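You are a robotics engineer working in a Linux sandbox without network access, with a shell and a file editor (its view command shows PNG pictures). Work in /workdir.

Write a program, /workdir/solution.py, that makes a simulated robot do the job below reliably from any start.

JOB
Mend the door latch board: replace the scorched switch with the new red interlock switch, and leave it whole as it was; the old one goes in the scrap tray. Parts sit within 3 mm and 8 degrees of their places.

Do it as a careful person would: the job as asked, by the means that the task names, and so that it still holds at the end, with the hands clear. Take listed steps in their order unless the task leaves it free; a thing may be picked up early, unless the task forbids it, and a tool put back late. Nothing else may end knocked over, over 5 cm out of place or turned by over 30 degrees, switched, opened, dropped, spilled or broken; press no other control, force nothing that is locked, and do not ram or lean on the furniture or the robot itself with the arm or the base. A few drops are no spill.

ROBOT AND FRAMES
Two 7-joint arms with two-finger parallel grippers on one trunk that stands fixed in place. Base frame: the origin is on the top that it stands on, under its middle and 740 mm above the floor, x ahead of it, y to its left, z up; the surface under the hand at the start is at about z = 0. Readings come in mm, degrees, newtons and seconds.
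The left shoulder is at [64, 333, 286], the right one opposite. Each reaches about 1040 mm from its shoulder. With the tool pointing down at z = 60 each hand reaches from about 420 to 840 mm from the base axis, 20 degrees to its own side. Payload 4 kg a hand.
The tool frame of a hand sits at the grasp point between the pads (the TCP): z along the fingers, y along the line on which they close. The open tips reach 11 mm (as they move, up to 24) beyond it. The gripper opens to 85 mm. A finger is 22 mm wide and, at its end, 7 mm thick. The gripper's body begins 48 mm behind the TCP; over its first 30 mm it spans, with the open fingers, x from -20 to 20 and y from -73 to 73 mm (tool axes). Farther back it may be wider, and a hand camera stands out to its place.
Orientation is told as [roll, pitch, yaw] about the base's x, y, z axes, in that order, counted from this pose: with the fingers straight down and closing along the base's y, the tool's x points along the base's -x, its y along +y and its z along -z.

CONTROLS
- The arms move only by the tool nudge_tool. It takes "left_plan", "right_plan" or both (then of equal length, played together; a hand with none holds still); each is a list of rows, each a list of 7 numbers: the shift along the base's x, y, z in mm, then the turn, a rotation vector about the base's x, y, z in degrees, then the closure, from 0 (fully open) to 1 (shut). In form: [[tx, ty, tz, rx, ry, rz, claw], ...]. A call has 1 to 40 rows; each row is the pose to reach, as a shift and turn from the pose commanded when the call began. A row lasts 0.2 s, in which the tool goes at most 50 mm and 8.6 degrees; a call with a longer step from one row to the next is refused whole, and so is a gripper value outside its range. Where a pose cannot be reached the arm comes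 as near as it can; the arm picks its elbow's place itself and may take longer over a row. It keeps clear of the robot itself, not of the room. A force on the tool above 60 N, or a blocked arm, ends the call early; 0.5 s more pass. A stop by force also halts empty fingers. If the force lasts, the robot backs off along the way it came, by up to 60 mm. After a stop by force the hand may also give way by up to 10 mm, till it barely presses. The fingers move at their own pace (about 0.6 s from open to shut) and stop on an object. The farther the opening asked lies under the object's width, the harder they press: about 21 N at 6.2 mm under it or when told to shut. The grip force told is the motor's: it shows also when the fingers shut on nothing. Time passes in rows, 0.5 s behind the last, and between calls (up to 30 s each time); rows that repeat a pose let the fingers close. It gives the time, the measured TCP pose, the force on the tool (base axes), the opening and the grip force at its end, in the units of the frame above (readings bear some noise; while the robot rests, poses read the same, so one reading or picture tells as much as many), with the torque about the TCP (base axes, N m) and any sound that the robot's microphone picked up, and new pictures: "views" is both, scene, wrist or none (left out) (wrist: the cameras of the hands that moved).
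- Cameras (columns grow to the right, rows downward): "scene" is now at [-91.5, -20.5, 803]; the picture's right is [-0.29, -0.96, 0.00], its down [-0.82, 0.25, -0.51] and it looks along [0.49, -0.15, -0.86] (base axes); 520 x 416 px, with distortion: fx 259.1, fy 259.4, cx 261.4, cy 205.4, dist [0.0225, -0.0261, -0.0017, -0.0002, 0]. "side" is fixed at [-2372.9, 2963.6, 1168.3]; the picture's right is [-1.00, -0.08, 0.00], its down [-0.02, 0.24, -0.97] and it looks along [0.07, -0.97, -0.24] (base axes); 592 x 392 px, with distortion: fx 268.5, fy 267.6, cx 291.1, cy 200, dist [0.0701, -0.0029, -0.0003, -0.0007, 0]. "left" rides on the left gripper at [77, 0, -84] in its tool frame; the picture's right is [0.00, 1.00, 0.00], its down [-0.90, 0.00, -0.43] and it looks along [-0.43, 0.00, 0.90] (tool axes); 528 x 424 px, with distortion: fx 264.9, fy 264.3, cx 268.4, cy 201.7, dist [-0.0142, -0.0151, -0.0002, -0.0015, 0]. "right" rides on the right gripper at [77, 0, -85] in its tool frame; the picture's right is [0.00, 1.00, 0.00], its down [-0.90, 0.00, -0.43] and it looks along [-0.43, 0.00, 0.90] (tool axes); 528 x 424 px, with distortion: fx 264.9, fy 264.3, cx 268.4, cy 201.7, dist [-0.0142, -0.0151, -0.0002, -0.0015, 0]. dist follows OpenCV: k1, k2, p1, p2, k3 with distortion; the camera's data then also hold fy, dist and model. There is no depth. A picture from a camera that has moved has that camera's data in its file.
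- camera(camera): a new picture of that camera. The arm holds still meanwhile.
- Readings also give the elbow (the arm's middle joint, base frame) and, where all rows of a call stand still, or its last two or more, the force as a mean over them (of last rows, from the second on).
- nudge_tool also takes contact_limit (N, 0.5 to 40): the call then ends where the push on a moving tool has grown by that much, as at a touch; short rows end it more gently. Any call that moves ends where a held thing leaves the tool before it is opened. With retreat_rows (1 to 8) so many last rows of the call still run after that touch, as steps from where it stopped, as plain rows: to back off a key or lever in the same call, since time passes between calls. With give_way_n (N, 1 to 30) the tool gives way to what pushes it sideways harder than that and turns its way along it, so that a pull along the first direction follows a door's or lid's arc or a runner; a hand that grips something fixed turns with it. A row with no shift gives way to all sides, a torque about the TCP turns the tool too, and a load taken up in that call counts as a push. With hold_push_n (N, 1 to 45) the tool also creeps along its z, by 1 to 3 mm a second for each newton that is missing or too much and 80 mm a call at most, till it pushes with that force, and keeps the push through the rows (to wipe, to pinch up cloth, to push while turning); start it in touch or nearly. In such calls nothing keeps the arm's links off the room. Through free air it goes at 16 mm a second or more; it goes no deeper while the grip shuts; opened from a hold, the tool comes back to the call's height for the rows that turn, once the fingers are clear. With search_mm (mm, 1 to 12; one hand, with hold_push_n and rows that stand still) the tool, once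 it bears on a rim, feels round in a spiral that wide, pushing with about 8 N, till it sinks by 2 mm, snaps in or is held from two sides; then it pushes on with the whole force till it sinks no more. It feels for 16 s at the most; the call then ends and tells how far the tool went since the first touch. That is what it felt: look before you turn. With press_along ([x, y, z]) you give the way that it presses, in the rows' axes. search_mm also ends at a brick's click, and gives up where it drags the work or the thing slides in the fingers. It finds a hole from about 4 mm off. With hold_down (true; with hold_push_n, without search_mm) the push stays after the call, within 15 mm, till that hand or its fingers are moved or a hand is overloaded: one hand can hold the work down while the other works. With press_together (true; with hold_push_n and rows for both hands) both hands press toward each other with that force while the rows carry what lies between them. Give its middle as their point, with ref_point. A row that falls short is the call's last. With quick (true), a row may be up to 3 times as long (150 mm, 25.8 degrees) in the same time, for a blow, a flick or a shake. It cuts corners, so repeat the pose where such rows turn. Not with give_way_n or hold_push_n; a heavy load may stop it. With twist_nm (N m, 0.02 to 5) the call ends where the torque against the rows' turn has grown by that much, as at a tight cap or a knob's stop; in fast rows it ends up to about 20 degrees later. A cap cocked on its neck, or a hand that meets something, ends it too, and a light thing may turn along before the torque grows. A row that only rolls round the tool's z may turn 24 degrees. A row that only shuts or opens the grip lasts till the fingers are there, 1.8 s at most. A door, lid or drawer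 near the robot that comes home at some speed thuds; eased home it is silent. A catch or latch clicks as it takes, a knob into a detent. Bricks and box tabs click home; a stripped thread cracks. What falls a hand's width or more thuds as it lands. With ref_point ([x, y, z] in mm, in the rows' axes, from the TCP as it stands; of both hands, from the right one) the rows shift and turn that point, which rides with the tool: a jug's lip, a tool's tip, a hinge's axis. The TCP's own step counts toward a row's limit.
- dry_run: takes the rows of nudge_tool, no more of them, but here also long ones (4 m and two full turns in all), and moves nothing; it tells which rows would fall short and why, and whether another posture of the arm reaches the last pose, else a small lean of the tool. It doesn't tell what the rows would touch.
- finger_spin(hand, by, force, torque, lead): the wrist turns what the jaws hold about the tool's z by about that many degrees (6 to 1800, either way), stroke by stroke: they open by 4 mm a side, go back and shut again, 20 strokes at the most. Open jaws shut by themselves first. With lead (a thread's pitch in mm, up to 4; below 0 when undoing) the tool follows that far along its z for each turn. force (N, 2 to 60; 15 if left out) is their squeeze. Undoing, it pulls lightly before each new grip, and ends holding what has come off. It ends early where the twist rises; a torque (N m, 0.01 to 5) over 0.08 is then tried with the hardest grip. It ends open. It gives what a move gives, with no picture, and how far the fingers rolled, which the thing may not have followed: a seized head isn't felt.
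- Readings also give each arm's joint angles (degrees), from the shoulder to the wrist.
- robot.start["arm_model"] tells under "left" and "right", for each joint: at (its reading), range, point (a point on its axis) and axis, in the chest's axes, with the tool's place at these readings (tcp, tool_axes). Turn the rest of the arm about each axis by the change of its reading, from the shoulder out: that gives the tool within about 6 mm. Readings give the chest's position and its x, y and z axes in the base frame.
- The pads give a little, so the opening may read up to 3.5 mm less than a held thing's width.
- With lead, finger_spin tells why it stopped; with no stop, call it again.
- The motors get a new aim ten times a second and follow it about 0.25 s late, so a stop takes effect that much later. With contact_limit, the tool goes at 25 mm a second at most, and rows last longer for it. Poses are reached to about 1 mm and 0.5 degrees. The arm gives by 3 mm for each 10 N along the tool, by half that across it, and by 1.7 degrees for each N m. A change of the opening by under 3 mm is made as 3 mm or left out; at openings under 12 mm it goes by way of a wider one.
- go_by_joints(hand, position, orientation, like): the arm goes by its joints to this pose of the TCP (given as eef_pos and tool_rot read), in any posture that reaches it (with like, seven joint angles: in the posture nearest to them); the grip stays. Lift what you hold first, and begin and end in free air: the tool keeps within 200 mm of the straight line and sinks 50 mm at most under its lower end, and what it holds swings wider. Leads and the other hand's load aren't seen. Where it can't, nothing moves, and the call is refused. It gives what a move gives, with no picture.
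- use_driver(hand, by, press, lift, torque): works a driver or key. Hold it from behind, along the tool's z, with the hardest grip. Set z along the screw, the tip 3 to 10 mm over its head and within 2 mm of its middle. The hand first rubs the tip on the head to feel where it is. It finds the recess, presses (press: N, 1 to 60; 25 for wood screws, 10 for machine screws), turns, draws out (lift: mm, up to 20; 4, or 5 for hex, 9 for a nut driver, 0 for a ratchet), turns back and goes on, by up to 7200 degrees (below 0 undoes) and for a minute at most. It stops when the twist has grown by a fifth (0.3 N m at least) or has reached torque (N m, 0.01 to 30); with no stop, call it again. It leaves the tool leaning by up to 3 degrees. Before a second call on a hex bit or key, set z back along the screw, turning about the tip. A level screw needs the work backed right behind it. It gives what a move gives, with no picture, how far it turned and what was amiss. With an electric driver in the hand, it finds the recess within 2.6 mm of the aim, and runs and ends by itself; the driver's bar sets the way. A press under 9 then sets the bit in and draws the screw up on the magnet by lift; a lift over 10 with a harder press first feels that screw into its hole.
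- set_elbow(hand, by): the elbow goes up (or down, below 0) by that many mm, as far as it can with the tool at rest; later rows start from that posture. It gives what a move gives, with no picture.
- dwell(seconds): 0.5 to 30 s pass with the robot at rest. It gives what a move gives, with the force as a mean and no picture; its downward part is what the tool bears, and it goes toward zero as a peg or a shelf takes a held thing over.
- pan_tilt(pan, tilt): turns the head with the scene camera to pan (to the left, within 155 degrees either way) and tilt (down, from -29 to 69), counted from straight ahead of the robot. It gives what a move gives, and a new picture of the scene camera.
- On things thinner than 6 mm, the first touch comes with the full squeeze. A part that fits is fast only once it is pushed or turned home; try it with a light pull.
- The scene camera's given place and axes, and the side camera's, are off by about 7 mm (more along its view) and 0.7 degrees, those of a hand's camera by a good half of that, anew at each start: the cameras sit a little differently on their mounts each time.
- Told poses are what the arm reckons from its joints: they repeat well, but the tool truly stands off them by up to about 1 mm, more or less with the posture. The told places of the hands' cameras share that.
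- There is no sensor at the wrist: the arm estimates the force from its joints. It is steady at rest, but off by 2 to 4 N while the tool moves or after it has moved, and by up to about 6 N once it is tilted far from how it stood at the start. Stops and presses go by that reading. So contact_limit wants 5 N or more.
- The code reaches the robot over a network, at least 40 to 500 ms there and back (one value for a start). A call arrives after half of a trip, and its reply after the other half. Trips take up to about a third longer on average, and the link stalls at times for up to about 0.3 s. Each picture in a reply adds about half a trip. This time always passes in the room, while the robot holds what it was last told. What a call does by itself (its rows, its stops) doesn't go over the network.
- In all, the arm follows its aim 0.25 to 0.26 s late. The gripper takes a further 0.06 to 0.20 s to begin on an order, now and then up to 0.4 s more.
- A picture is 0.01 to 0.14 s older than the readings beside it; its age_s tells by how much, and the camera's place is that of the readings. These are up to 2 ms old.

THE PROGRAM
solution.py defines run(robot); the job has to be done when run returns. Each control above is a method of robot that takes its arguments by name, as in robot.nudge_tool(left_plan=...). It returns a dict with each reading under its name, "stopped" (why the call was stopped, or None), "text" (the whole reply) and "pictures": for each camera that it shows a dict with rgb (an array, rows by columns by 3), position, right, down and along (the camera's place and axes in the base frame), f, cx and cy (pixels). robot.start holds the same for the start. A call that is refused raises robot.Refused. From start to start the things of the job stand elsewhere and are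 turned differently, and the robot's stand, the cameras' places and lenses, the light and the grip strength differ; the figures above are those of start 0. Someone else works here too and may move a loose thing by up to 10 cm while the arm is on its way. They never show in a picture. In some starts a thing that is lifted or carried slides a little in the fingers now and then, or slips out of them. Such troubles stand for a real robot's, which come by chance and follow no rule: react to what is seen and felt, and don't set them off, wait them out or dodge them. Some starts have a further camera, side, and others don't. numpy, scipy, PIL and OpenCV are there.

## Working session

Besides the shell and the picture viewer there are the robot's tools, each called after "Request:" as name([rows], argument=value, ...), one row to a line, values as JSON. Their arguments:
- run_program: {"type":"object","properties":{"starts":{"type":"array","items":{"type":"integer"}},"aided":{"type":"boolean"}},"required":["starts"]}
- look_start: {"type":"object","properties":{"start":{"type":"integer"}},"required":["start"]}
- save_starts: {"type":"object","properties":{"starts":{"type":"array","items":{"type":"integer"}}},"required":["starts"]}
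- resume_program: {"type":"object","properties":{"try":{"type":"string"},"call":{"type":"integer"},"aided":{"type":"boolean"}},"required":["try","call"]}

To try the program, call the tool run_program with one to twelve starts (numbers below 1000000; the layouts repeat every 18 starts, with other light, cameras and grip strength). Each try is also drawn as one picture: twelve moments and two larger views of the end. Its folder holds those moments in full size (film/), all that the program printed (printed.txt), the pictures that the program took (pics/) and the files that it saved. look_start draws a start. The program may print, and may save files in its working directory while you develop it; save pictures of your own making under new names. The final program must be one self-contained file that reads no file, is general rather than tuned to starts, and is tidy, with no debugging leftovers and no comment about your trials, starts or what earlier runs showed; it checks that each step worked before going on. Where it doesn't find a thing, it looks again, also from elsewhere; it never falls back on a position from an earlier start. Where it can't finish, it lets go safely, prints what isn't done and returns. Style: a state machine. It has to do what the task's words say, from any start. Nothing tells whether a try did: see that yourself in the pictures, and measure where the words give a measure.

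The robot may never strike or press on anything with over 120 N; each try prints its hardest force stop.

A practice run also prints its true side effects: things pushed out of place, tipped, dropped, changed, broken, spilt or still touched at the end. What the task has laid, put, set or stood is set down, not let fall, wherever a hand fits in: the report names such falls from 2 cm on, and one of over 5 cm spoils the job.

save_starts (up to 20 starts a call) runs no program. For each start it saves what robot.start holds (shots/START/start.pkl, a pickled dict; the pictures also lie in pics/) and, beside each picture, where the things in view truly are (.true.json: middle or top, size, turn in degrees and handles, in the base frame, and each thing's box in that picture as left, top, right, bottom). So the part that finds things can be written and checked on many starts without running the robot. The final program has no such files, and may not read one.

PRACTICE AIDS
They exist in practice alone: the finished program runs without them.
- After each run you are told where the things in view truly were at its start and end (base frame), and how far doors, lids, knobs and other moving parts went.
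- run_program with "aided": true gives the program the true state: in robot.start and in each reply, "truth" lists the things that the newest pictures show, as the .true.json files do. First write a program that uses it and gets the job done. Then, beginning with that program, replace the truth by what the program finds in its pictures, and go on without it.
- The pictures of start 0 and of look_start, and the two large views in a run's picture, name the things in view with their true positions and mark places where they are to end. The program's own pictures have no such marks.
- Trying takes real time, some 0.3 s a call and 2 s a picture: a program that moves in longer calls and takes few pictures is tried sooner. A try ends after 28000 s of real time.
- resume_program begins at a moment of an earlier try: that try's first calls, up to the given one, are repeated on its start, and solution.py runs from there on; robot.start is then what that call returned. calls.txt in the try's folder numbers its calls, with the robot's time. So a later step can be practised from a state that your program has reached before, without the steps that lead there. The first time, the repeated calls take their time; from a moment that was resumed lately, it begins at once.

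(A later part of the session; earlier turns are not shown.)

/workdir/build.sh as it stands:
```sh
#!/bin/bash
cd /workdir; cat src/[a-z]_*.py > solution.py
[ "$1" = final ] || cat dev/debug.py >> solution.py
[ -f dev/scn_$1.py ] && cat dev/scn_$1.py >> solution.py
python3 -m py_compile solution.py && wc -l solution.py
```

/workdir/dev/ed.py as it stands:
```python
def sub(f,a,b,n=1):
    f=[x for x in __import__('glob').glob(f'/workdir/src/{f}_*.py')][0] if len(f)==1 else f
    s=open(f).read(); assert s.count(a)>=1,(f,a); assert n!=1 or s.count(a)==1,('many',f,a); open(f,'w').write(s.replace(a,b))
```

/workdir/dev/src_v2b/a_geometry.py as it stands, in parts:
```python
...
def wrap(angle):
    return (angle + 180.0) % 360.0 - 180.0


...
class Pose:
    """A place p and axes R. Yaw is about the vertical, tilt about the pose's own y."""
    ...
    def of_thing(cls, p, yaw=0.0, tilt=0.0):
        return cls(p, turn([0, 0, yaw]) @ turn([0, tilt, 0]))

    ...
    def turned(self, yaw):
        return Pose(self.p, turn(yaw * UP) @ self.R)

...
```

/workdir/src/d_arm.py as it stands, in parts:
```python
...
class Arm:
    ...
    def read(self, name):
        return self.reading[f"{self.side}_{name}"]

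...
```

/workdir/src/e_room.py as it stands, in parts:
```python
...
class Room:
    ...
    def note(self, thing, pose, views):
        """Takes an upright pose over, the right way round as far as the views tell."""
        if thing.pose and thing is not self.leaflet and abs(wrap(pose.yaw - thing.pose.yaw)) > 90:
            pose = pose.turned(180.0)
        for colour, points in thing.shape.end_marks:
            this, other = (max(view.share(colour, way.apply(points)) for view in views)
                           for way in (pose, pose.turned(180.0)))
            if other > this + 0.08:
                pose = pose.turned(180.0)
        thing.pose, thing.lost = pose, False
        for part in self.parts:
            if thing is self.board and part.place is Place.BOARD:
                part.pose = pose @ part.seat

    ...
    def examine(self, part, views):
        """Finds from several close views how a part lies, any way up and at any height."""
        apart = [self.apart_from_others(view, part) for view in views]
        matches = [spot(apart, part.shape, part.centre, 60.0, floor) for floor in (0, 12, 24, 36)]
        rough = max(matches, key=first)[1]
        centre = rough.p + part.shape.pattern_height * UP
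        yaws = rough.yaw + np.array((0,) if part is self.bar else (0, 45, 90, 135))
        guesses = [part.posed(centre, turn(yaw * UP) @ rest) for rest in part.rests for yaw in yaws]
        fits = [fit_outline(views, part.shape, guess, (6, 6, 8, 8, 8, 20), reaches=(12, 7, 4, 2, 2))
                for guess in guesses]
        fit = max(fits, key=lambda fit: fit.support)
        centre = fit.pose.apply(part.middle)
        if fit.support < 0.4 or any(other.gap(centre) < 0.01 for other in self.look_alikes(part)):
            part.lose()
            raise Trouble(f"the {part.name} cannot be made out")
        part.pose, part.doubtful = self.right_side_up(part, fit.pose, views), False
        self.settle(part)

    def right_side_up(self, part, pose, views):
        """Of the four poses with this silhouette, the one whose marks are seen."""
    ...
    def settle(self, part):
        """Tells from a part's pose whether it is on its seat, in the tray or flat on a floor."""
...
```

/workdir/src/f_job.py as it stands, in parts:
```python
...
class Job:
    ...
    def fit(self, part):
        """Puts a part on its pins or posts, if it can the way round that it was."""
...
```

```bash
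cd /workdir && python3 - <<'E'
exec(open('dev/ed.py').read())
sub('e','''        if thing.pose and thing is not self.leaflet and abs(wrap(pose.yaw - thing.pose.yaw)) > 90:
            pose = pose.turned(180.0)
''','''        if thing in self.caps:      # a round cap shows no turn, so it keeps its last one
            pose = Pose.of_thing(pose.p, thing.pose.yaw)
        if thing.pose and thing is not self.leaflet and abs(wrap(pose.yaw - thing.pose.yaw)) > 90:
            pose = pose.turned(180.0)
''')
sub('e','''        part.pose, part.doubtful = self.right_side_up(part, fit.pose, views), False
        self.settle(part)
''','''        last_yaw = part.pose.yaw
        part.pose, part.doubtful = self.right_side_up(part, fit.pose, views), False
        self.settle(part)
        if part in self.caps and part.upright:
            part.pose = Pose.of_thing(part.pose.p, last_yaw)
''')
E
./build.sh; cat dev/scn_drag.py dev/scn_drop.py | head -80
```

```text
1936 solution.py

# ---- practice scenario: drops over the board, and each fallen part is first dragged
_rows = Arm.run_rows
_DROPS = [3]; _RNG = [None]; _DRAG = set()
_rise = Job.pick
def _pick(J, part, *a, **k):
    _rise(J, part, *a, **k)
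    arm = J.arm
    if _RNG[0] is None: _RNG[0] = np.random.default_rng(int(abs(arm.pose.p[0]) * 1000 + abs(arm.pose.p[1]) * 77))
    rng = _RNG[0]
    if _DROPS[0] and rng.random() < (0.25 if part is J.room.bar else 0.5):
        for _ in range(30):
            p = J.room.board.pose.apply([rng.uniform(-100, 100), rng.uniform(-60, 65), 0])
            pose = Pose.of_tool([p[0], p[1], 85.0], arm.pose.yaw + rng.uniform(-40, 40))
            if arm.posture(pose)[0] < 3: break
        else: return
        _DROPS[0] -= 1
        arm.travel(pose.at_height(100)); arm.straight(pose)
        arm.load = None
        _log("   DROP", part.name, _ps(arm.pose))
        arm.set_opening(arm.opening + 8)
        arm.load = part
        arm.set_opening(0)
Job.pick = _pick
_take = Job.take
def _tk(J, part, *a, **k):
    if part in _DRAG and part.place is Place.LOOSE:
        _DRAG.discard(part); _log("   DRAG", part.name, part.centre)
        J.push_clear(part); _log("   DRAGGED", _ps(J.arm.pose))
        raise Trouble("dragged")
    _take(J, part, *a, **k)
Job.take = _tk


# ---- practice scenario: the load is let fall at random moments of the real job
_rows = Arm.run_rows
_DROPS = [3]; _RNG = [None]
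def _dropping(arm, poses, **options):
    if _RNG[0] is None: _RNG[0] = np.random.default_rng(int(abs(arm.pose.p[0]) * 1000 + abs(arm.pose.p[1]) * 77))
    rng = _RNG[0]
    if arm.load and not options and _DROPS[0] and arm.opening < 40 and len(poses) > 1 and poses[0] is not poses[1] and rng.random() < 0.11:
        _DROPS[0] -= 1
        k = rng.integers(len(poses))
        _rows(arm, poses[:k + 1])
        part = arm.load; arm.load = None
        _log("   DROP", part.name, _ps(arm.pose))
        arm.claw = 1 - (arm.opening + 8) / FULL_OPENING
        rest = poses[k + 1:k + 4] if rng.random() < .7 else []
        _rows(arm, [arm.aim] * 2 + rest + [(rest or [arm.aim])[-1]] * 2)
        arm.load = part; arm.claw = 1.0
        return _rows(arm, [arm.aim] * 4)
    return _rows(arm, poses, **options)
Arm.run_rows = _dropping
```

Request:
run_program(starts=[94,82], aided=true)

```text
start 94: the program ran to its end; ended at 390 s after 203 calls; force stops 0; side effects: none; picture: runs/059_start94/film.png
truly, at the start (base frame, mm): latch board middle [305.0, -338.0, 24.0], turned 7.0 degrees; grey monitor switch middle [266.0, -338.0, 24.0], turned 7.0 degrees; red interlock switch middle [371.0, -205.0, 5.0], turned 54.0 degrees; blue sensing switch middle [345.0, -329.0, 24.0], turned 7.0 degrees; keeper bar middle [305.0, -338.0, 34.0], turned 7.0 degrees; retainer cap middle [237.0, -346.0, 47.0], turned 7.0 degrees; retainer cap middle [373.0, -330.0, 47.0], turned 7.0 degrees; scorched switch middle [306.0, -333.0, 24.0], turned 7.0 degrees; scrap top [511.0, -387.0, 4.0], turned -45.0 degrees; leaflet middle [529.0, -47.0, 133.0], turned -45.0 degrees; scrap tray middle [511.0, -387.0, 12.0], turned -45.0 degrees
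truly, at the end (base frame, mm): latch board middle [305.0, -337.0, 24.0], turned 7.0 degrees; grey monitor switch middle [266.0, -338.0, 24.0], turned 7.0 degrees; red interlock switch middle [306.0, -333.0, 24.0], turned 7.0 degrees; blue sensing switch middle [345.0, -328.0, 24.0], turned 7.0 degrees; keeper bar middle [305.0, -337.0, 34.0], turned 7.0 degrees; retainer cap middle [237.0, -345.0, 47.0], turned 7.0 degrees; retainer cap middle [372.0, -329.0, 47.0], turned 10.0 degrees; scorched switch middle [510.0, -383.0, 9.0], turned 16.0 degrees; scrap top [511.0, -387.0, 4.0], turned -45.0 degrees; scrap tray middle [511.0, -387.0, 12.0], turned -45.0 degrees; leaflet middle [529.0, -47.0, 133.0], turned -45.0 degrees
The latch board is mended.

start 82: the program ran to its end; ended at 311 s after 173 calls; force stops 0; side effects: none; picture: runs/059_start82/film.png
truly, at the start (base frame, mm): latch board middle [176.0, 13.0, 24.0], turned -56.0 degrees; red interlock switch middle [286.0, 343.0, 5.0], turned 18.0 degrees; keeper bar middle [176.0, 13.0, 34.0], turned -56.0 degrees; retainer cap middle [138.0, 69.0, 47.0], turned -56.0 degrees; retainer cap middle [214.0, -43.0, 47.0], turned -56.0 degrees; scrap top [287.0, -185.0, 4.0], turned -90.0 degrees; leaflet middle [497.0, 194.0, 133.0], turned -105.0 degrees; scrap tray middle [287.0, -185.0, 12.0], turned -90.0 degrees
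truly, at the end (base frame, mm): latch board middle [176.0, 13.0, 24.0], turned -56.0 degrees; grey monitor switch middle [157.0, 48.0, 24.0], turned -56.0 degrees; red interlock switch middle [180.0, 15.0, 24.0], turned -55.0 degrees; blue sensing switch middle [202.0, -19.0, 24.0], turned -56.0 degrees; keeper bar middle [176.0, 14.0, 34.0], turned -56.0 degrees; retainer cap middle [138.0, 69.0, 47.0], turned -56.0 degrees; retainer cap middle [214.0, -43.0, 47.0], turned -55.0 degrees; scorched switch middle [293.0, -183.0, 9.0], turned -59.0 degrees; scrap top [287.0, -185.0, 4.0], turned -90.0 degrees; scrap tray middle [287.0, -185.0, 12.0], turned -90.0 degrees; leaflet middle [497.0, 194.0, 133.0], turned -105.0 degrees
The latch board is mended.
```

```bash
cd /workdir && python3 - <<'E'
import glob,pickle,numpy as np
for d in ['runs/059_start94','runs/059_start82']:
    print(d); last=set()
    for f in sorted(glob.glob(d+'/v*.pkl')):
        x=pickle.load(open(f,'rb'))
        for t in x['truth'] or []:
            if t['name'] in('retainer cap',) and t['centre'][2]<9:
                k=(t['name'][:3],tuple(np.round(np.array(t['centre'][:2])/5)),round(t['yaw']/4))
                if k not in last: last.add(k); print('  ',f[-8:-4],t['name'],t['centre'],t['yaw'],t['tilt'])
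E
grep -n "spot \['CAP" runs/059_start*/log.txt; ./build.sh drop
```

```text
runs/059_start94
   v012 retainer cap [272.0, -217.0, 8.0] 1.0 0
   v020 retainer cap [391.0, -430.0, 8.0] 0.0 0
runs/059_start82
   v012 retainer cap [222.0, 131.0, 8.0] -60.0 0
   v016 retainer cap [394.0, -184.0, 8.0] -60.0 0
1957 solution.py
```

Request:
run_program(starts=[1,5,9,12], aided=true)

```text
start 1: the program ran to its end; ended at 339 s after 181 calls; force stops 0; side effects: none; picture: runs/060_start1/film.png
truly, at the start (base frame, mm): latch board middle [227.0, 143.0, 24.0], turned -115.0 degrees; grey monitor switch middle [246.0, 176.0, 24.0], turned -115.0 degrees; red interlock switch middle [99.0, 27.0, 5.0], turned 154.0 degrees; blue sensing switch middle [213.0, 103.0, 24.0], turned -115.0 degrees; keeper bar middle [227.0, 143.0, 34.0], turned -115.0 degrees; retainer cap middle [255.0, 205.0, 47.0], turned -115.0 degrees; retainer cap middle [198.0, 81.0, 47.0], turned -115.0 degrees; scorched switch middle [230.0, 140.0, 24.0], turned -115.0 degrees; scrap top [187.0, -135.0, 4.0], turned -90.0 degrees; leaflet middle [428.0, 249.0, 133.0], turned -91.0 degrees; scrap tray middle [187.0, -135.0, 12.0], turned -90.0 degrees
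truly, at the end (base frame, mm): latch board middle [227.0, 143.0, 24.0], turned -115.0 degrees; grey monitor switch middle [247.0, 176.0, 24.0], turned -115.0 degrees; red interlock switch middle [230.0, 140.0, 24.0], turned -115.0 degrees; blue sensing switch middle [213.0, 103.0, 24.0], turned -115.0 degrees; keeper bar middle [227.0, 143.0, 34.0], turned -114.0 degrees; retainer cap middle [255.0, 205.0, 47.0], turned -116.0 degrees; retainer cap middle [198.0, 81.0, 47.0], turned -114.0 degrees; scorched switch middle [195.0, -134.0, 9.0], turned -60.0 degrees; scrap top [187.0, -135.0, 4.0], turned -90.0 degrees; leaflet middle [428.0, 249.0, 133.0], turned -91.0 degrees; scrap tray middle [187.0, -135.0, 12.0], turned -90.0 degrees
REMOVE_BAR: the keeper bar slipped out of the fingers
The latch board is mended.

start 5: the program ran to its end; ended at 400 s after 242 calls; force stops 0; side effects: none; picture: runs/060_start5/film.png
truly, at the start (base frame, mm): latch board middle [217.0, 119.0, 24.0], turned -105.0 degrees; grey monitor switch middle [231.0, 156.0, 24.0], turned -105.0 degrees; red interlock switch middle [241.0, 350.0, 5.0], turned -170.0 degrees; blue sensing switch middle [211.0, 79.0, 24.0], turned -105.0 degrees; keeper bar middle [217.0, 119.0, 34.0], turned -105.0 degrees; retainer cap middle [235.0, 185.0, 47.0], turned -105.0 degrees; retainer cap middle [199.0, 54.0, 47.0], turned -105.0 degrees; scorched switch middle [221.0, 117.0, 24.0], turned -105.0 degrees; scrap top [187.0, -135.0, 4.0], turned -90.0 degrees; leaflet middle [442.0, 168.0, 133.0], turned -78.0 degrees; scrap tray middle [187.0, -135.0, 12.0], turned -90.0 degrees
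truly, at the end (base frame, mm): latch board middle [217.0, 119.0, 24.0], turned -105.0 degrees; grey monitor switch middle [231.0, 156.0, 24.0], turned -105.0 degrees; red interlock switch middle [221.0, 117.0, 24.0], turned -105.0 degrees; blue sensing switch middle [211.0, 79.0, 24.0], turned -105.0 degrees; keeper bar middle [218.0, 120.0, 34.0], turned -105.0 degrees; retainer cap middle [235.0, 185.0, 47.0], turned -104.0 degrees; retainer cap middle [199.0, 54.0, 47.0], turned -106.0 degrees; leaflet middle [442.0, 168.0, 133.0], turned -78.0 degrees
REMOVE_CAP: the retainer cap slipped out of the fingers
REMOVE_CAP: the retainer cap slipped out of the fingers
REMOVE_CAP: the retainer cap slipped out of the fingers
The latch board is mended.

start 9: the program ran to its end; ended at 351 s after 209 calls; force stops 0; side effects: none; picture: runs/060_start9/film.png
truly, at the start (base frame, mm): latch board middle [232.0, 191.0, 24.0], turned -52.0 degrees; grey monitor switch middle [212.0, 224.0, 24.0], turned -52.0 degrees; red interlock switch middle [65.0, 176.0, 5.0], turned -77.0 degrees; blue sensing switch middle [260.0, 160.0, 24.0], turned -52.0 degrees; keeper bar middle [232.0, 190.0, 34.0], turned -52.0 degrees; retainer cap middle [190.0, 244.0, 47.0], turned -52.0 degrees; retainer cap middle [273.0, 137.0, 47.0], turned -52.0 degrees; scorched switch middle [236.0, 192.0, 24.0], turned -52.0 degrees; scrap top [187.0, -35.0, 4.0], turned -90.0 degrees; leaflet middle [491.0, 239.0, 133.0], turned -94.0 degrees; scrap tray middle [187.0, -35.0, 12.0], turned -90.0 degrees
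truly, at the end (base frame, mm): latch board middle [232.0, 190.0, 24.0], turned -52.0 degrees; grey monitor switch middle [212.0, 224.0, 24.0], turned -52.0 degrees; red interlock switch middle [236.0, 192.0, 24.0], turned -52.0 degrees; blue sensing switch middle [260.0, 160.0, 24.0], turned -52.0 degrees; keeper bar middle [232.0, 190.0, 34.0], turned -53.0 degrees; retainer cap middle [190.0, 244.0, 47.0], turned -66.0 degrees; retainer cap middle [273.0, 137.0, 47.0], turned -52.0 degrees; scorched switch middle [195.0, -33.0, 9.0], turned -60.0 degrees; scrap top [187.0, -35.0, 4.0], turned -90.0 degrees; leaflet middle [491.0, 239.0, 133.0], turned -94.0 degrees; scrap tray middle [187.0, -35.0, 12.0], turned -90.0 degrees
FIT_SWITCH: the hand is not over the red interlock switch
FIT_CAP: the retainer cap slipped out of the fingers
The latch board is mended.

start 12: the program ran to its end; ended at 431 s after 209 calls; force stops 0; side effects: none; picture: runs/060_start12/film.png
truly, at the start (base frame, mm): latch board middle [185.0, 98.0, 24.0], turned -131.0 degrees; red interlock switch middle [230.0, -58.0, 5.0], turned -152.0 degrees; leaflet middle [497.0, 130.0, 133.0], turned -87.0 degrees; scrap tray middle [237.0, -185.0, 12.0], turned -90.0 degrees
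truly, at the end (base frame, mm): latch board middle [185.0, 98.0, 24.0], turned -131.0 degrees; grey monitor switch middle [214.0, 124.0, 24.0], turned -131.0 degrees; red interlock switch middle [188.0, 95.0, 24.0], turned -131.0 degrees; blue sensing switch middle [161.0, 64.0, 24.0], turned -131.0 degrees; keeper bar middle [185.0, 98.0, 34.0], turned -131.0 degrees; retainer cap middle [230.0, 149.0, 47.0], turned -133.0 degrees; retainer cap middle [140.0, 47.0, 47.0], turned -132.0 degrees; leaflet middle [497.0, 130.0, 133.0], turned -87.0 degrees
REMOVE_CAP: the retainer cap slipped out of the fingers
FIT_CAP: the retainer cap slipped out of the fingers
The latch board is mended.
```

```bash
cd /workdir && ./build.sh final && awk 'length>100' solution.py; grep -nE "open\(|pickle|truth|start [0-9]|trial|earlier|debug|TODO|DROP" solution.py; cp solution.py dev/final_061.py; md5sum solution.py; diff dev/final_056.py solution.py; tail -5 solution.py
```

```text
1856 solution.py
e4b89a5a4cebf86c02085c12080c5522  solution.py
1202a1203,1204
>         if thing in self.caps:      # a round cap shows no turn, so it keeps its last one
>             pose = Pose.of_thing(pose.p, thing.pose.yaw)
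1247a1250
>         last_yaw = part.pose.yaw
1249a1253,1254
>         if part in self.caps and part.upright:
>             part.pose = Pose.of_thing(part.pose.p, last_yaw)
    return [(cost, thing.pose @ pose) for cost, pose in targets]


def run(robot):
    Job(robot).run()
```

Request:
run_program(starts=[104,105,106,107,108,109,110,111,112,113,114,115])

```text
start 104: the program ran to its end; ended at 329 s after 188 calls; force stops 0; side effects: none; picture: runs/061_start104/film.png
truly, at the start (base frame, mm): latch board middle [246.0, -21.0, 24.0], turned -92.0 degrees; grey monitor switch middle [251.0, 18.0, 24.0], turned -92.0 degrees; blue sensing switch middle [249.0, -62.0, 24.0], turned -92.0 degrees; keeper bar middle [246.0, -21.0, 34.0], turned -92.0 degrees; retainer cap middle [248.0, 47.0, 47.0], turned -92.0 degrees; retainer cap middle [243.0, -89.0, 47.0], turned -92.0 degrees; scorched switch middle [250.0, -22.0, 24.0], turned -92.0 degrees; scrap top [287.0, -235.0, 4.0], turned -90.0 degrees; leaflet middle [470.0, 78.0, 133.0], turned -80.0 degrees; scrap tray middle [287.0, -235.0, 12.0], turned -90.0 degrees
truly, at the end (base frame, mm): latch board middle [246.0, -21.0, 24.0], turned -92.0 degrees; grey monitor switch middle [251.0, 18.0, 24.0], turned -92.0 degrees; red interlock switch middle [250.0, -22.0, 24.0], turned -92.0 degrees; blue sensing switch middle [249.0, -62.0, 24.0], turned -92.0 degrees; keeper bar middle [245.0, -21.0, 34.0], turned -92.0 degrees; retainer cap middle [248.0, 47.0, 47.0], turned -91.0 degrees; retainer cap middle [243.0, -89.0, 47.0], turned -92.0 degrees; scorched switch middle [297.0, -236.0, 9.0], turned -90.0 degrees; scrap tray middle [287.0, -235.0, 12.0], turned -90.0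 degrees; leaflet middle [470.0, 78.0, 133.0], turned -80.0 degrees
The latch board is mended.

start 105: the program ran to its end; ended at 395 s after 209 calls; force stops 0; side effects: none; picture: runs/061_start105/film.png
truly, at the start (base frame, mm): latch board middle [227.0, -3.0, 24.0], turned -83.0 degrees; scrap top [237.0, -185.0, 4.0], turned -90.0 degrees; leaflet middle [486.0, -3.0, 133.0], turned -89.0 degrees; scrap tray middle [237.0, -185.0, 12.0], turned -90.0 degrees
truly, at the end (base frame, mm): latch board middle [227.0, -3.0, 24.0], turned -83.0 degrees; grey monitor switch middle [227.0, 36.0, 24.0], turned -83.0 degrees; red interlock switch middle [232.0, -3.0, 24.0], turned -83.0 degrees; blue sensing switch middle [236.0, -43.0, 24.0], turned -83.0 degrees; keeper bar middle [227.0, -3.0, 34.0], turned -84.0 degrees; retainer cap middle [220.0, 65.0, 47.0], turned -85.0 degrees; retainer cap middle [235.0, -70.0, 47.0], turned -81.0 degrees; scorched switch middle [243.0, -186.0, 9.0], turned -90.0 degrees; scrap top [237.0, -185.0, 4.0], turned -90.0 degrees; scrap tray middle [237.0, -185.0, 12.0], turned -90.0 degrees; leaflet middle [486.0, -3.0, 133.0], turned -89.0 degrees
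FIT_SWITCH: the red interlock switch is not where it was
The latch board is mended.

start 106: the program ran to its end; ended at 300 s after 173 calls; force stops 0; side effects: none; picture: runs/061_start106/film.png
truly, at the start (base frame, mm): latch board middle [222.0, 47.0, 24.0], turned -16.0 degrees; blue sensing switch middle [263.0, 39.0, 24.0], turned -16.0 degrees; keeper bar middle [222.0, 47.0, 34.0], turned -16.0 degrees; retainer cap middle [288.0, 28.0, 47.0], turned -16.0 degrees; scrap top [237.0, -185.0, 4.0], turned -90.0 degrees; leaflet middle [475.0, 138.0, 133.0], turned -79.0 degrees; scrap tray middle [237.0, -185.0, 12.0], turned -90.0 degrees
truly, at the end (base frame, mm): latch board middle [222.0, 47.0, 24.0], turned -16.0 degrees; grey monitor switch middle [186.0, 61.0, 24.0], turned -16.0 degrees; red interlock switch middle [224.0, 50.0, 24.0], turned -15.0 degrees; blue sensing switch middle [263.0, 39.0, 24.0], turned -16.0 degrees; keeper bar middle [222.0, 47.0, 34.0], turned -16.0 degrees; retainer cap middle [157.0, 65.0, 47.0], turned -14.0 degrees; retainer cap middle [288.0, 28.0, 47.0], turned -15.0 degrees; scorched switch middle [242.0, -179.0, 9.0], turned -30.0 degrees; scrap top [237.0, -185.0, 4.0], turned -90.0 degrees; leaflet middle [475.0, 138.0, 133.0], turned -79.0 degrees; scrap tray middle [237.0, -185.0, 12.0], turned -90.0 degrees
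The latch board is mended.

start 107: the program ran to its end; ended at 380 s after 192 calls; force stops 0; side effects: none; picture: runs/061_start107/film.png
truly, at the start (base frame, mm): latch board middle [219.0, 16.0, 24.0], turned -68.0 degrees; red interlock switch middle [248.0, 183.0, 5.0], turned 78.0 degrees; blue sensing switch middle [239.0, -21.0, 24.0], turned -68.0 degrees; keeper bar middle [219.0, 16.0, 34.0], turned -68.0 degrees; retainer cap middle [194.0, 79.0, 47.0], turned -68.0 degrees; retainer cap middle [245.0, -47.0, 47.0], turned -68.0 degrees; scrap top [237.0, -185.0, 4.0], turned -90.0 degrees; leaflet middle [516.0, -16.0, 133.0], turned -84.0 degrees; scrap tray middle [237.0, -185.0, 12.0], turned -90.0 degrees
truly, at the end (base frame, mm): latch board middle [219.0, 16.0, 24.0], turned -68.0 degrees; grey monitor switch middle [209.0, 53.0, 24.0], turned -68.0 degrees; red interlock switch middle [224.0, 16.0, 24.0], turned -68.0 degrees; blue sensing switch middle [239.0, -21.0, 24.0], turned -68.0 degrees; keeper bar middle [219.0, 16.0, 34.0], turned -68.0 degrees; retainer cap middle [194.0, 79.0, 47.0], turned -70.0 degrees; retainer cap middle [245.0, -47.0, 47.0], turned -63.0 degrees; scorched switch middle [247.0, -184.0, 9.0], turned -60.0 degrees; scrap top [237.0, -185.0, 4.0], turned -90.0 degrees; scrap tray middle [237.0, -185.0, 12.0], turned -90.0 degrees; leaflet middle [516.0, -16.0, 133.0], turned -84.0 degrees
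FIT_BAR: the keeper bar slipped out of the fingers
The latch board is mended.

start 108: the program ran to its end; ended at 350 s after 195 calls; force stops 0; side effects: none; picture: runs/061_start108/film.png
truly, at the start (base frame, mm): latch board middle [377.0, -217.0, 24.0], turned -24.0 degrees; grey monitor switch middle [344.0, -198.0, 24.0], turned -24.0 degrees; red interlock switch middle [213.0, -115.0, 5.0], turned -129.0 degrees; blue sensing switch middle [417.0, -230.0, 24.0], turned -24.0 degrees; keeper bar middle [377.0, -217.0, 34.0], turned -24.0 degrees; retainer cap middle [315.0, -190.0, 47.0], turned -24.0 degrees; retainer cap middle [439.0, -245.0, 47.0], turned -24.0 degrees; scorched switch middle [380.0, -214.0, 24.0], turned -24.0 degrees; scrap top [511.0, -387.0, 4.0], turned -45.0 degrees; leaflet middle [551.0, -71.0, 133.0], turned -40.0 degrees; scrap tray middle [511.0, -387.0, 12.0], turned -45.0 degrees
truly, at the end (base frame, mm): latch board middle [377.0, -217.0, 24.0], turned -24.0 degrees; grey monitor switch middle [344.0, -198.0, 24.0], turned -24.0 degrees; red interlock switch middle [380.0, -214.0, 24.0], turned -24.0 degrees; blue sensing switch middle [417.0, -230.0, 24.0], turned -24.0 degrees; keeper bar middle [378.0, -217.0, 34.0], turned -24.0 degrees; retainer cap middle [315.0, -190.0, 47.0], turned -25.0 degrees; retainer cap middle [439.0, -245.0, 47.0], turned -24.0 degrees; scorched switch middle [512.0, -381.0, 9.0], turned -15.0 degrees; scrap top [511.0, -387.0, 4.0], turned -45.0 degrees; leaflet middle [551.0, -71.0, 133.0], turned -40.0 degrees; scrap tray middle [511.0, -387.0, 12.0], turned -45.0 degrees
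The latch board is mended.

start 109: the program ran to its end; ended at 322 s after 168 calls; force stops 0; side effects: none; picture: runs/061_start109/film.png
truly, at the start (base frame, mm): latch board middle [226.0, 143.0, 24.0], turned -115.0 degrees; grey monitor switch middle [246.0, 176.0, 24.0], turned -115.0 degrees; red interlock switch middle [99.0, 27.0, 5.0], turned 154.0 degrees; blue sensing switch middle [213.0, 104.0, 24.0], turned -115.0 degrees; keeper bar middle [226.0, 143.0, 34.0], turned -115.0 degrees; retainer cap middle [255.0, 205.0, 47.0], turned -115.0 degrees; retainer cap middle [198.0, 81.0, 47.0], turned -115.0 degrees; scorched switch middle [230.0, 140.0, 24.0], turned -115.0 degrees; scrap top [187.0, -135.0, 4.0], turned -90.0 degrees; leaflet middle [428.0, 249.0, 133.0], turned -91.0 degrees; scrap tray middle [187.0, -135.0, 12.0], turned -90.0 degrees
truly, at the end (base frame, mm): latch board middle [226.0, 143.0, 24.0], turned -115.0 degrees; grey monitor switch middle [246.0, 176.0, 24.0], turned -115.0 degrees; red interlock switch middle [230.0, 140.0, 24.0], turned -115.0 degrees; blue sensing switch middle [213.0, 104.0, 24.0], turned -115.0 degrees; keeper bar middle [226.0, 143.0, 34.0], turned -115.0 degrees; retainer cap middle [255.0, 205.0, 47.0], turned -113.0 degrees; retainer cap middle [198.0, 81.0, 47.0], turned -115.0 degrees; scorched switch middle [195.0, -134.0, 9.0], turned -60.0 degrees; scrap top [187.0, -135.0, 4.0], turned -90.0 degrees; leaflet middle [428.0, 249.0, 133.0], turned -91.0 degrees; scrap tray middle [187.0, -135.0, 12.0], turned -90.0 degrees
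The latch board is mended.

start 110: the program ran to its end; ended at 350 s after 192 calls; force stops 0; side effects: none; picture: runs/061_start110/film.png
truly, at the start (base frame, mm): latch board middle [251.0, 51.0, 24.0], turned -114.0 degrees; grey monitor switch middle [270.0, 85.0, 24.0], turned -114.0 degrees; red interlock switch middle [217.0, 221.0, 5.0], turned 73.0 degrees; keeper bar middle [251.0, 51.0, 34.0], turned -114.0 degrees; retainer cap middle [278.0, 113.0, 47.0], turned -114.0 degrees; retainer cap middle [223.0, -11.0, 47.0], turned -114.0 degrees; scorched switch middle [254.0, 48.0, 24.0], turned -114.0 degrees; scrap top [237.0, -185.0, 4.0], turned -90.0 degrees; leaflet middle [477.0, 53.0, 133.0], turned -81.0 degrees; scrap tray middle [237.0, -185.0, 12.0], turned -90.0 degrees
truly, at the end (base frame, mm): latch board middle [251.0, 51.0, 24.0], turned -114.0 degrees; grey monitor switch middle [270.0, 85.0, 24.0], turned -114.0 degrees; red interlock switch middle [254.0, 48.0, 24.0], turned -114.0 degrees; blue sensing switch middle [238.0, 12.0, 24.0], turned -114.0 degrees; keeper bar middle [250.0, 51.0, 34.0], turned -114.0 degrees; retainer cap middle [278.0, 113.0, 47.0], turned -112.0 degrees; retainer cap middle [223.0, -11.0, 47.0], turned -113.0 degrees; scorched switch middle [242.0, -189.0, 9.0], turned -120.0 degrees; scrap top [237.0, -185.0, 4.0], turned -90.0 degrees; leaflet middle [477.0, 53.0, 133.0], turned -81.0 degrees; scrap tray middle [237.0, -185.0, 12.0], turned -90.0 degrees
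The latch board is mended.

start 111: the program ran to its end; ended at 296 s after 185 calls; force stops 0; side effects: none; picture: runs/061_start111/film.png
truly, at the start (base frame, mm): latch board middle [301.0, -131.0, 24.0], turned -41.0 degrees; grey monitor switch middle [274.0, -103.0, 24.0], turned -41.0 degrees; red interlock switch middle [192.0, -304.0, 5.0], turned -149.0 degrees; blue sensing switch middle [335.0, -155.0, 24.0], turned -41.0 degrees; keeper bar middle [301.0, -131.0, 34.0], turned -41.0 degrees; retainer cap middle [249.0, -87.0, 47.0], turned -41.0 degrees; retainer cap middle [352.0, -176.0, 47.0], turned -41.0 degrees; scorched switch middle [305.0, -129.0, 24.0], turned -41.0 degrees; scrap top [440.0, -317.0, 4.0], turned -45.0 degrees; leaflet middle [490.0, -5.0, 133.0], turned -53.0 degrees; scrap tray middle [440.0, -317.0, 12.0], turned -45.0 degrees
truly, at the end (base frame, mm): latch board middle [301.0, -131.0, 24.0], turned -41.0 degrees; grey monitor switch middle [274.0, -103.0, 24.0], turned -41.0 degrees; red interlock switch middle [304.0, -129.0, 24.0], turned -41.0 degrees; blue sensing switch middle [335.0, -155.0, 24.0], turned -41.0 degrees; keeper bar middle [301.0, -131.0, 34.0], turned -41.0 degrees; retainer cap middle [249.0, -87.0, 47.0], turned -40.0 degrees; retainer cap middle [352.0, -176.0, 47.0], turned -42.0 degrees; scorched switch middle [441.0, -313.0, 9.0], turned 15.0 degrees; scrap top [440.0, -317.0, 4.0], turned -45.0 degrees; leaflet middle [490.0, -5.0, 133.0], turned -53.0 degrees; scrap tray middle [440.0, -317.0, 12.0], turned -45.0 degrees
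The latch board is mended.

start 112: the program ran to its end; ended at 367 s after 195 calls; force stops 0; side effects: none; picture: runs/061_start112/film.png
truly, at the start (base frame, mm): latch board middle [305.0, -338.0, 24.0], turned 7.0 degrees; grey monitor switch middle [266.0, -338.0, 24.0], turned 7.0 degrees; red interlock switch middle [371.0, -205.0, 5.0], turned 54.0 degrees; blue sensing switch middle [345.0, -329.0, 24.0], turned 7.0 degrees; keeper bar middle [305.0, -338.0, 34.0], turned 7.0 degrees; retainer cap middle [237.0, -346.0, 47.0], turned 7.0 degrees; retainer cap middle [373.0, -330.0, 47.0], turned 7.0 degrees; scorched switch middle [306.0, -333.0, 24.0], turned 7.0 degrees; scrap top [511.0, -387.0, 4.0], turned -45.0 degrees; leaflet middle [529.0, -47.0, 133.0], turned -45.0 degrees; scrap tray middle [511.0, -387.0, 12.0], turned -45.0 degrees
truly, at the end (base frame, mm): latch board middle [305.0, -338.0, 24.0], turned 7.0 degrees; grey monitor switch middle [266.0, -338.0, 24.0], turned 7.0 degrees; red interlock switch middle [305.0, -334.0, 24.0], turned 6.0 degrees; blue sensing switch middle [345.0, -329.0, 24.0], turned 6.0 degrees; keeper bar middle [306.0, -338.0, 34.0], turned 6.0 degrees; retainer cap middle [237.0, -346.0, 47.0], turned 8.0 degrees; retainer cap middle [373.0, -330.0, 47.0], turned 7.0 degrees; scorched switch middle [511.0, -380.0, 9.0], turned 15.0 degrees; scrap top [511.0, -388.0, 4.0], turned -45.0 degrees; scrap tray middle [511.0, -388.0, 12.0], turned -45.0 degrees; leaflet middle [529.0, -47.0, 133.0], turned -45.0 degrees
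The latch board is mended.

start 113: the program ran to its end; ended at 310 s after 173 calls; force stops 0; side effects: none; picture: runs/061_start113/film.png
truly, at the start (base frame, mm): latch board middle [217.0, 119.0, 24.0], turned -105.0 degrees; grey monitor switch middle [231.0, 156.0, 24.0], turned -105.0 degrees; red interlock switch middle [241.0, 350.0, 5.0], turned -170.0 degrees; blue sensing switch middle [211.0, 79.0, 24.0], turned -105.0 degrees; keeper bar middle [217.0, 119.0, 34.0], turned -105.0 degrees; retainer cap middle [235.0, 185.0, 47.0], turned -105.0 degrees; retainer cap middle [199.0, 54.0, 47.0], turned -105.0 degrees; scorched switch middle [221.0, 117.0, 24.0], turned -105.0 degrees; scrap top [187.0, -135.0, 4.0], turned -90.0 degrees; leaflet middle [442.0, 168.0, 133.0], turned -78.0 degrees; scrap tray middle [187.0, -135.0, 12.0], turned -90.0 degrees
truly, at the end (base frame, mm): latch board middle [217.0, 119.0, 24.0], turned -105.0 degrees; grey monitor switch middle [232.0, 156.0, 24.0], turned -105.0 degrees; red interlock switch middle [221.0, 117.0, 24.0], turned -105.0 degrees; blue sensing switch middle [211.0, 79.0, 24.0], turned -105.0 degrees; keeper bar middle [217.0, 120.0, 34.0], turned -105.0 degrees; retainer cap middle [235.0, 185.0, 47.0], turned -104.0 degrees; retainer cap middle [199.0, 54.0, 47.0], turned -105.0 degrees; scrap top [187.0, -135.0, 4.0], turned -90.0 degrees; leaflet middle [442.0, 168.0, 133.0], turned -78.0 degrees; scrap tray middle [187.0, -135.0, 12.0], turned -90.0 degrees
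The latch board is mended.

start 114: the program ran to its end; ended at 319 s after 192 calls; force stops 0; side effects: none; picture: runs/061_start114/film.png
truly, at the start (base frame, mm): latch board middle [207.0, 11.0, 24.0], turned -135.0 degrees; grey monitor switch middle [237.0, 36.0, 24.0], turned -135.0 degrees; red interlock switch middle [234.0, 179.0, 5.0], turned -96.0 degrees; keeper bar middle [207.0, 11.0, 34.0], turned -135.0 degrees; retainer cap middle [255.0, 59.0, 47.0], turned -135.0 degrees; retainer cap middle [159.0, -36.0, 47.0], turned -135.0 degrees; scrap top [237.0, -185.0, 4.0], turned -90.0 degrees; leaflet middle [472.0, 10.0, 133.0], turned -75.0 degrees; scrap tray middle [237.0, -185.0, 12.0], turned -90.0 degrees
truly, at the end (base frame, mm): latch board middle [207.0, 11.0, 24.0], turned -135.0 degrees; grey monitor switch middle [237.0, 36.0, 24.0], turned -135.0 degrees; red interlock switch middle [209.0, 8.0, 24.0], turned -135.0 degrees; blue sensing switch middle [181.0, -21.0, 24.0], turned -135.0 degrees; keeper bar middle [207.0, 12.0, 34.0], turned -135.0 degrees; retainer cap middle [255.0, 59.0, 47.0], turned -134.0 degrees; retainer cap middle [159.0, -36.0, 47.0], turned -135.0 degrees; scorched switch middle [233.0, -187.0, 9.0], turned 151.0 degrees; scrap top [237.0, -185.0, 4.0], turned -90.0 degrees; scrap tray middle [237.0, -185.0, 12.0], turned -90.0 degrees; leaflet middle [472.0, 10.0, 133.0], turned -75.0 degrees
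REMOVE_BAR: the keeper bar slipped out of the fingers
The latch board is mended.

start 115: the program ran to its end; ended at 367 s after 192 calls; force stops 0; side effects: none; picture: runs/061_start115/film.png
truly, at the start (base frame, mm): latch board middle [365.0, -272.0, 24.0], turned -56.0 degrees; grey monitor switch middle [347.0, -237.0, 24.0], turned -56.0 degrees; red interlock switch middle [180.0, -230.0, 5.0], turned -8.0 degrees; blue sensing switch middle [392.0, -303.0, 24.0], turned -56.0 degrees; keeper bar middle [365.0, -272.0, 34.0], turned -56.0 degrees; retainer cap middle [327.0, -216.0, 47.0], turned -56.0 degrees; retainer cap middle [404.0, -328.0, 47.0], turned -56.0 degrees; scorched switch middle [369.0, -270.0, 24.0], turned -56.0 degrees; scrap top [511.0, -387.0, 4.0], turned -45.0 degrees; leaflet middle [481.0, -50.0, 133.0], turned -57.0 degrees; scrap tray middle [511.0, -387.0, 12.0], turned -45.0 degrees
truly, at the end (base frame, mm): latch board middle [365.0, -272.0, 24.0], turned -56.0 degrees; grey monitor switch middle [347.0, -237.0, 24.0], turned -56.0 degrees; red interlock switch middle [370.0, -270.0, 24.0], turned -55.0 degrees; blue sensing switch middle [392.0, -303.0, 24.0], turned -56.0 degrees; keeper bar middle [365.0, -272.0, 34.0], turned -56.0 degrees; retainer cap middle [327.0, -216.0, 47.0], turned -56.0 degrees; retainer cap middle [404.0, -328.0, 47.0], turned -55.0 degrees; scorched switch middle [516.0, -385.0, 9.0], turned -45.0 degrees; scrap top [511.0, -387.0, 4.0], turned -45.0 degrees; leaflet middle [481.0, -50.0, 133.0], turned -57.0 degrees; scrap tray middle [511.0, -387.0, 12.0], turned -45.0 degrees
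The latch board is mended.
```

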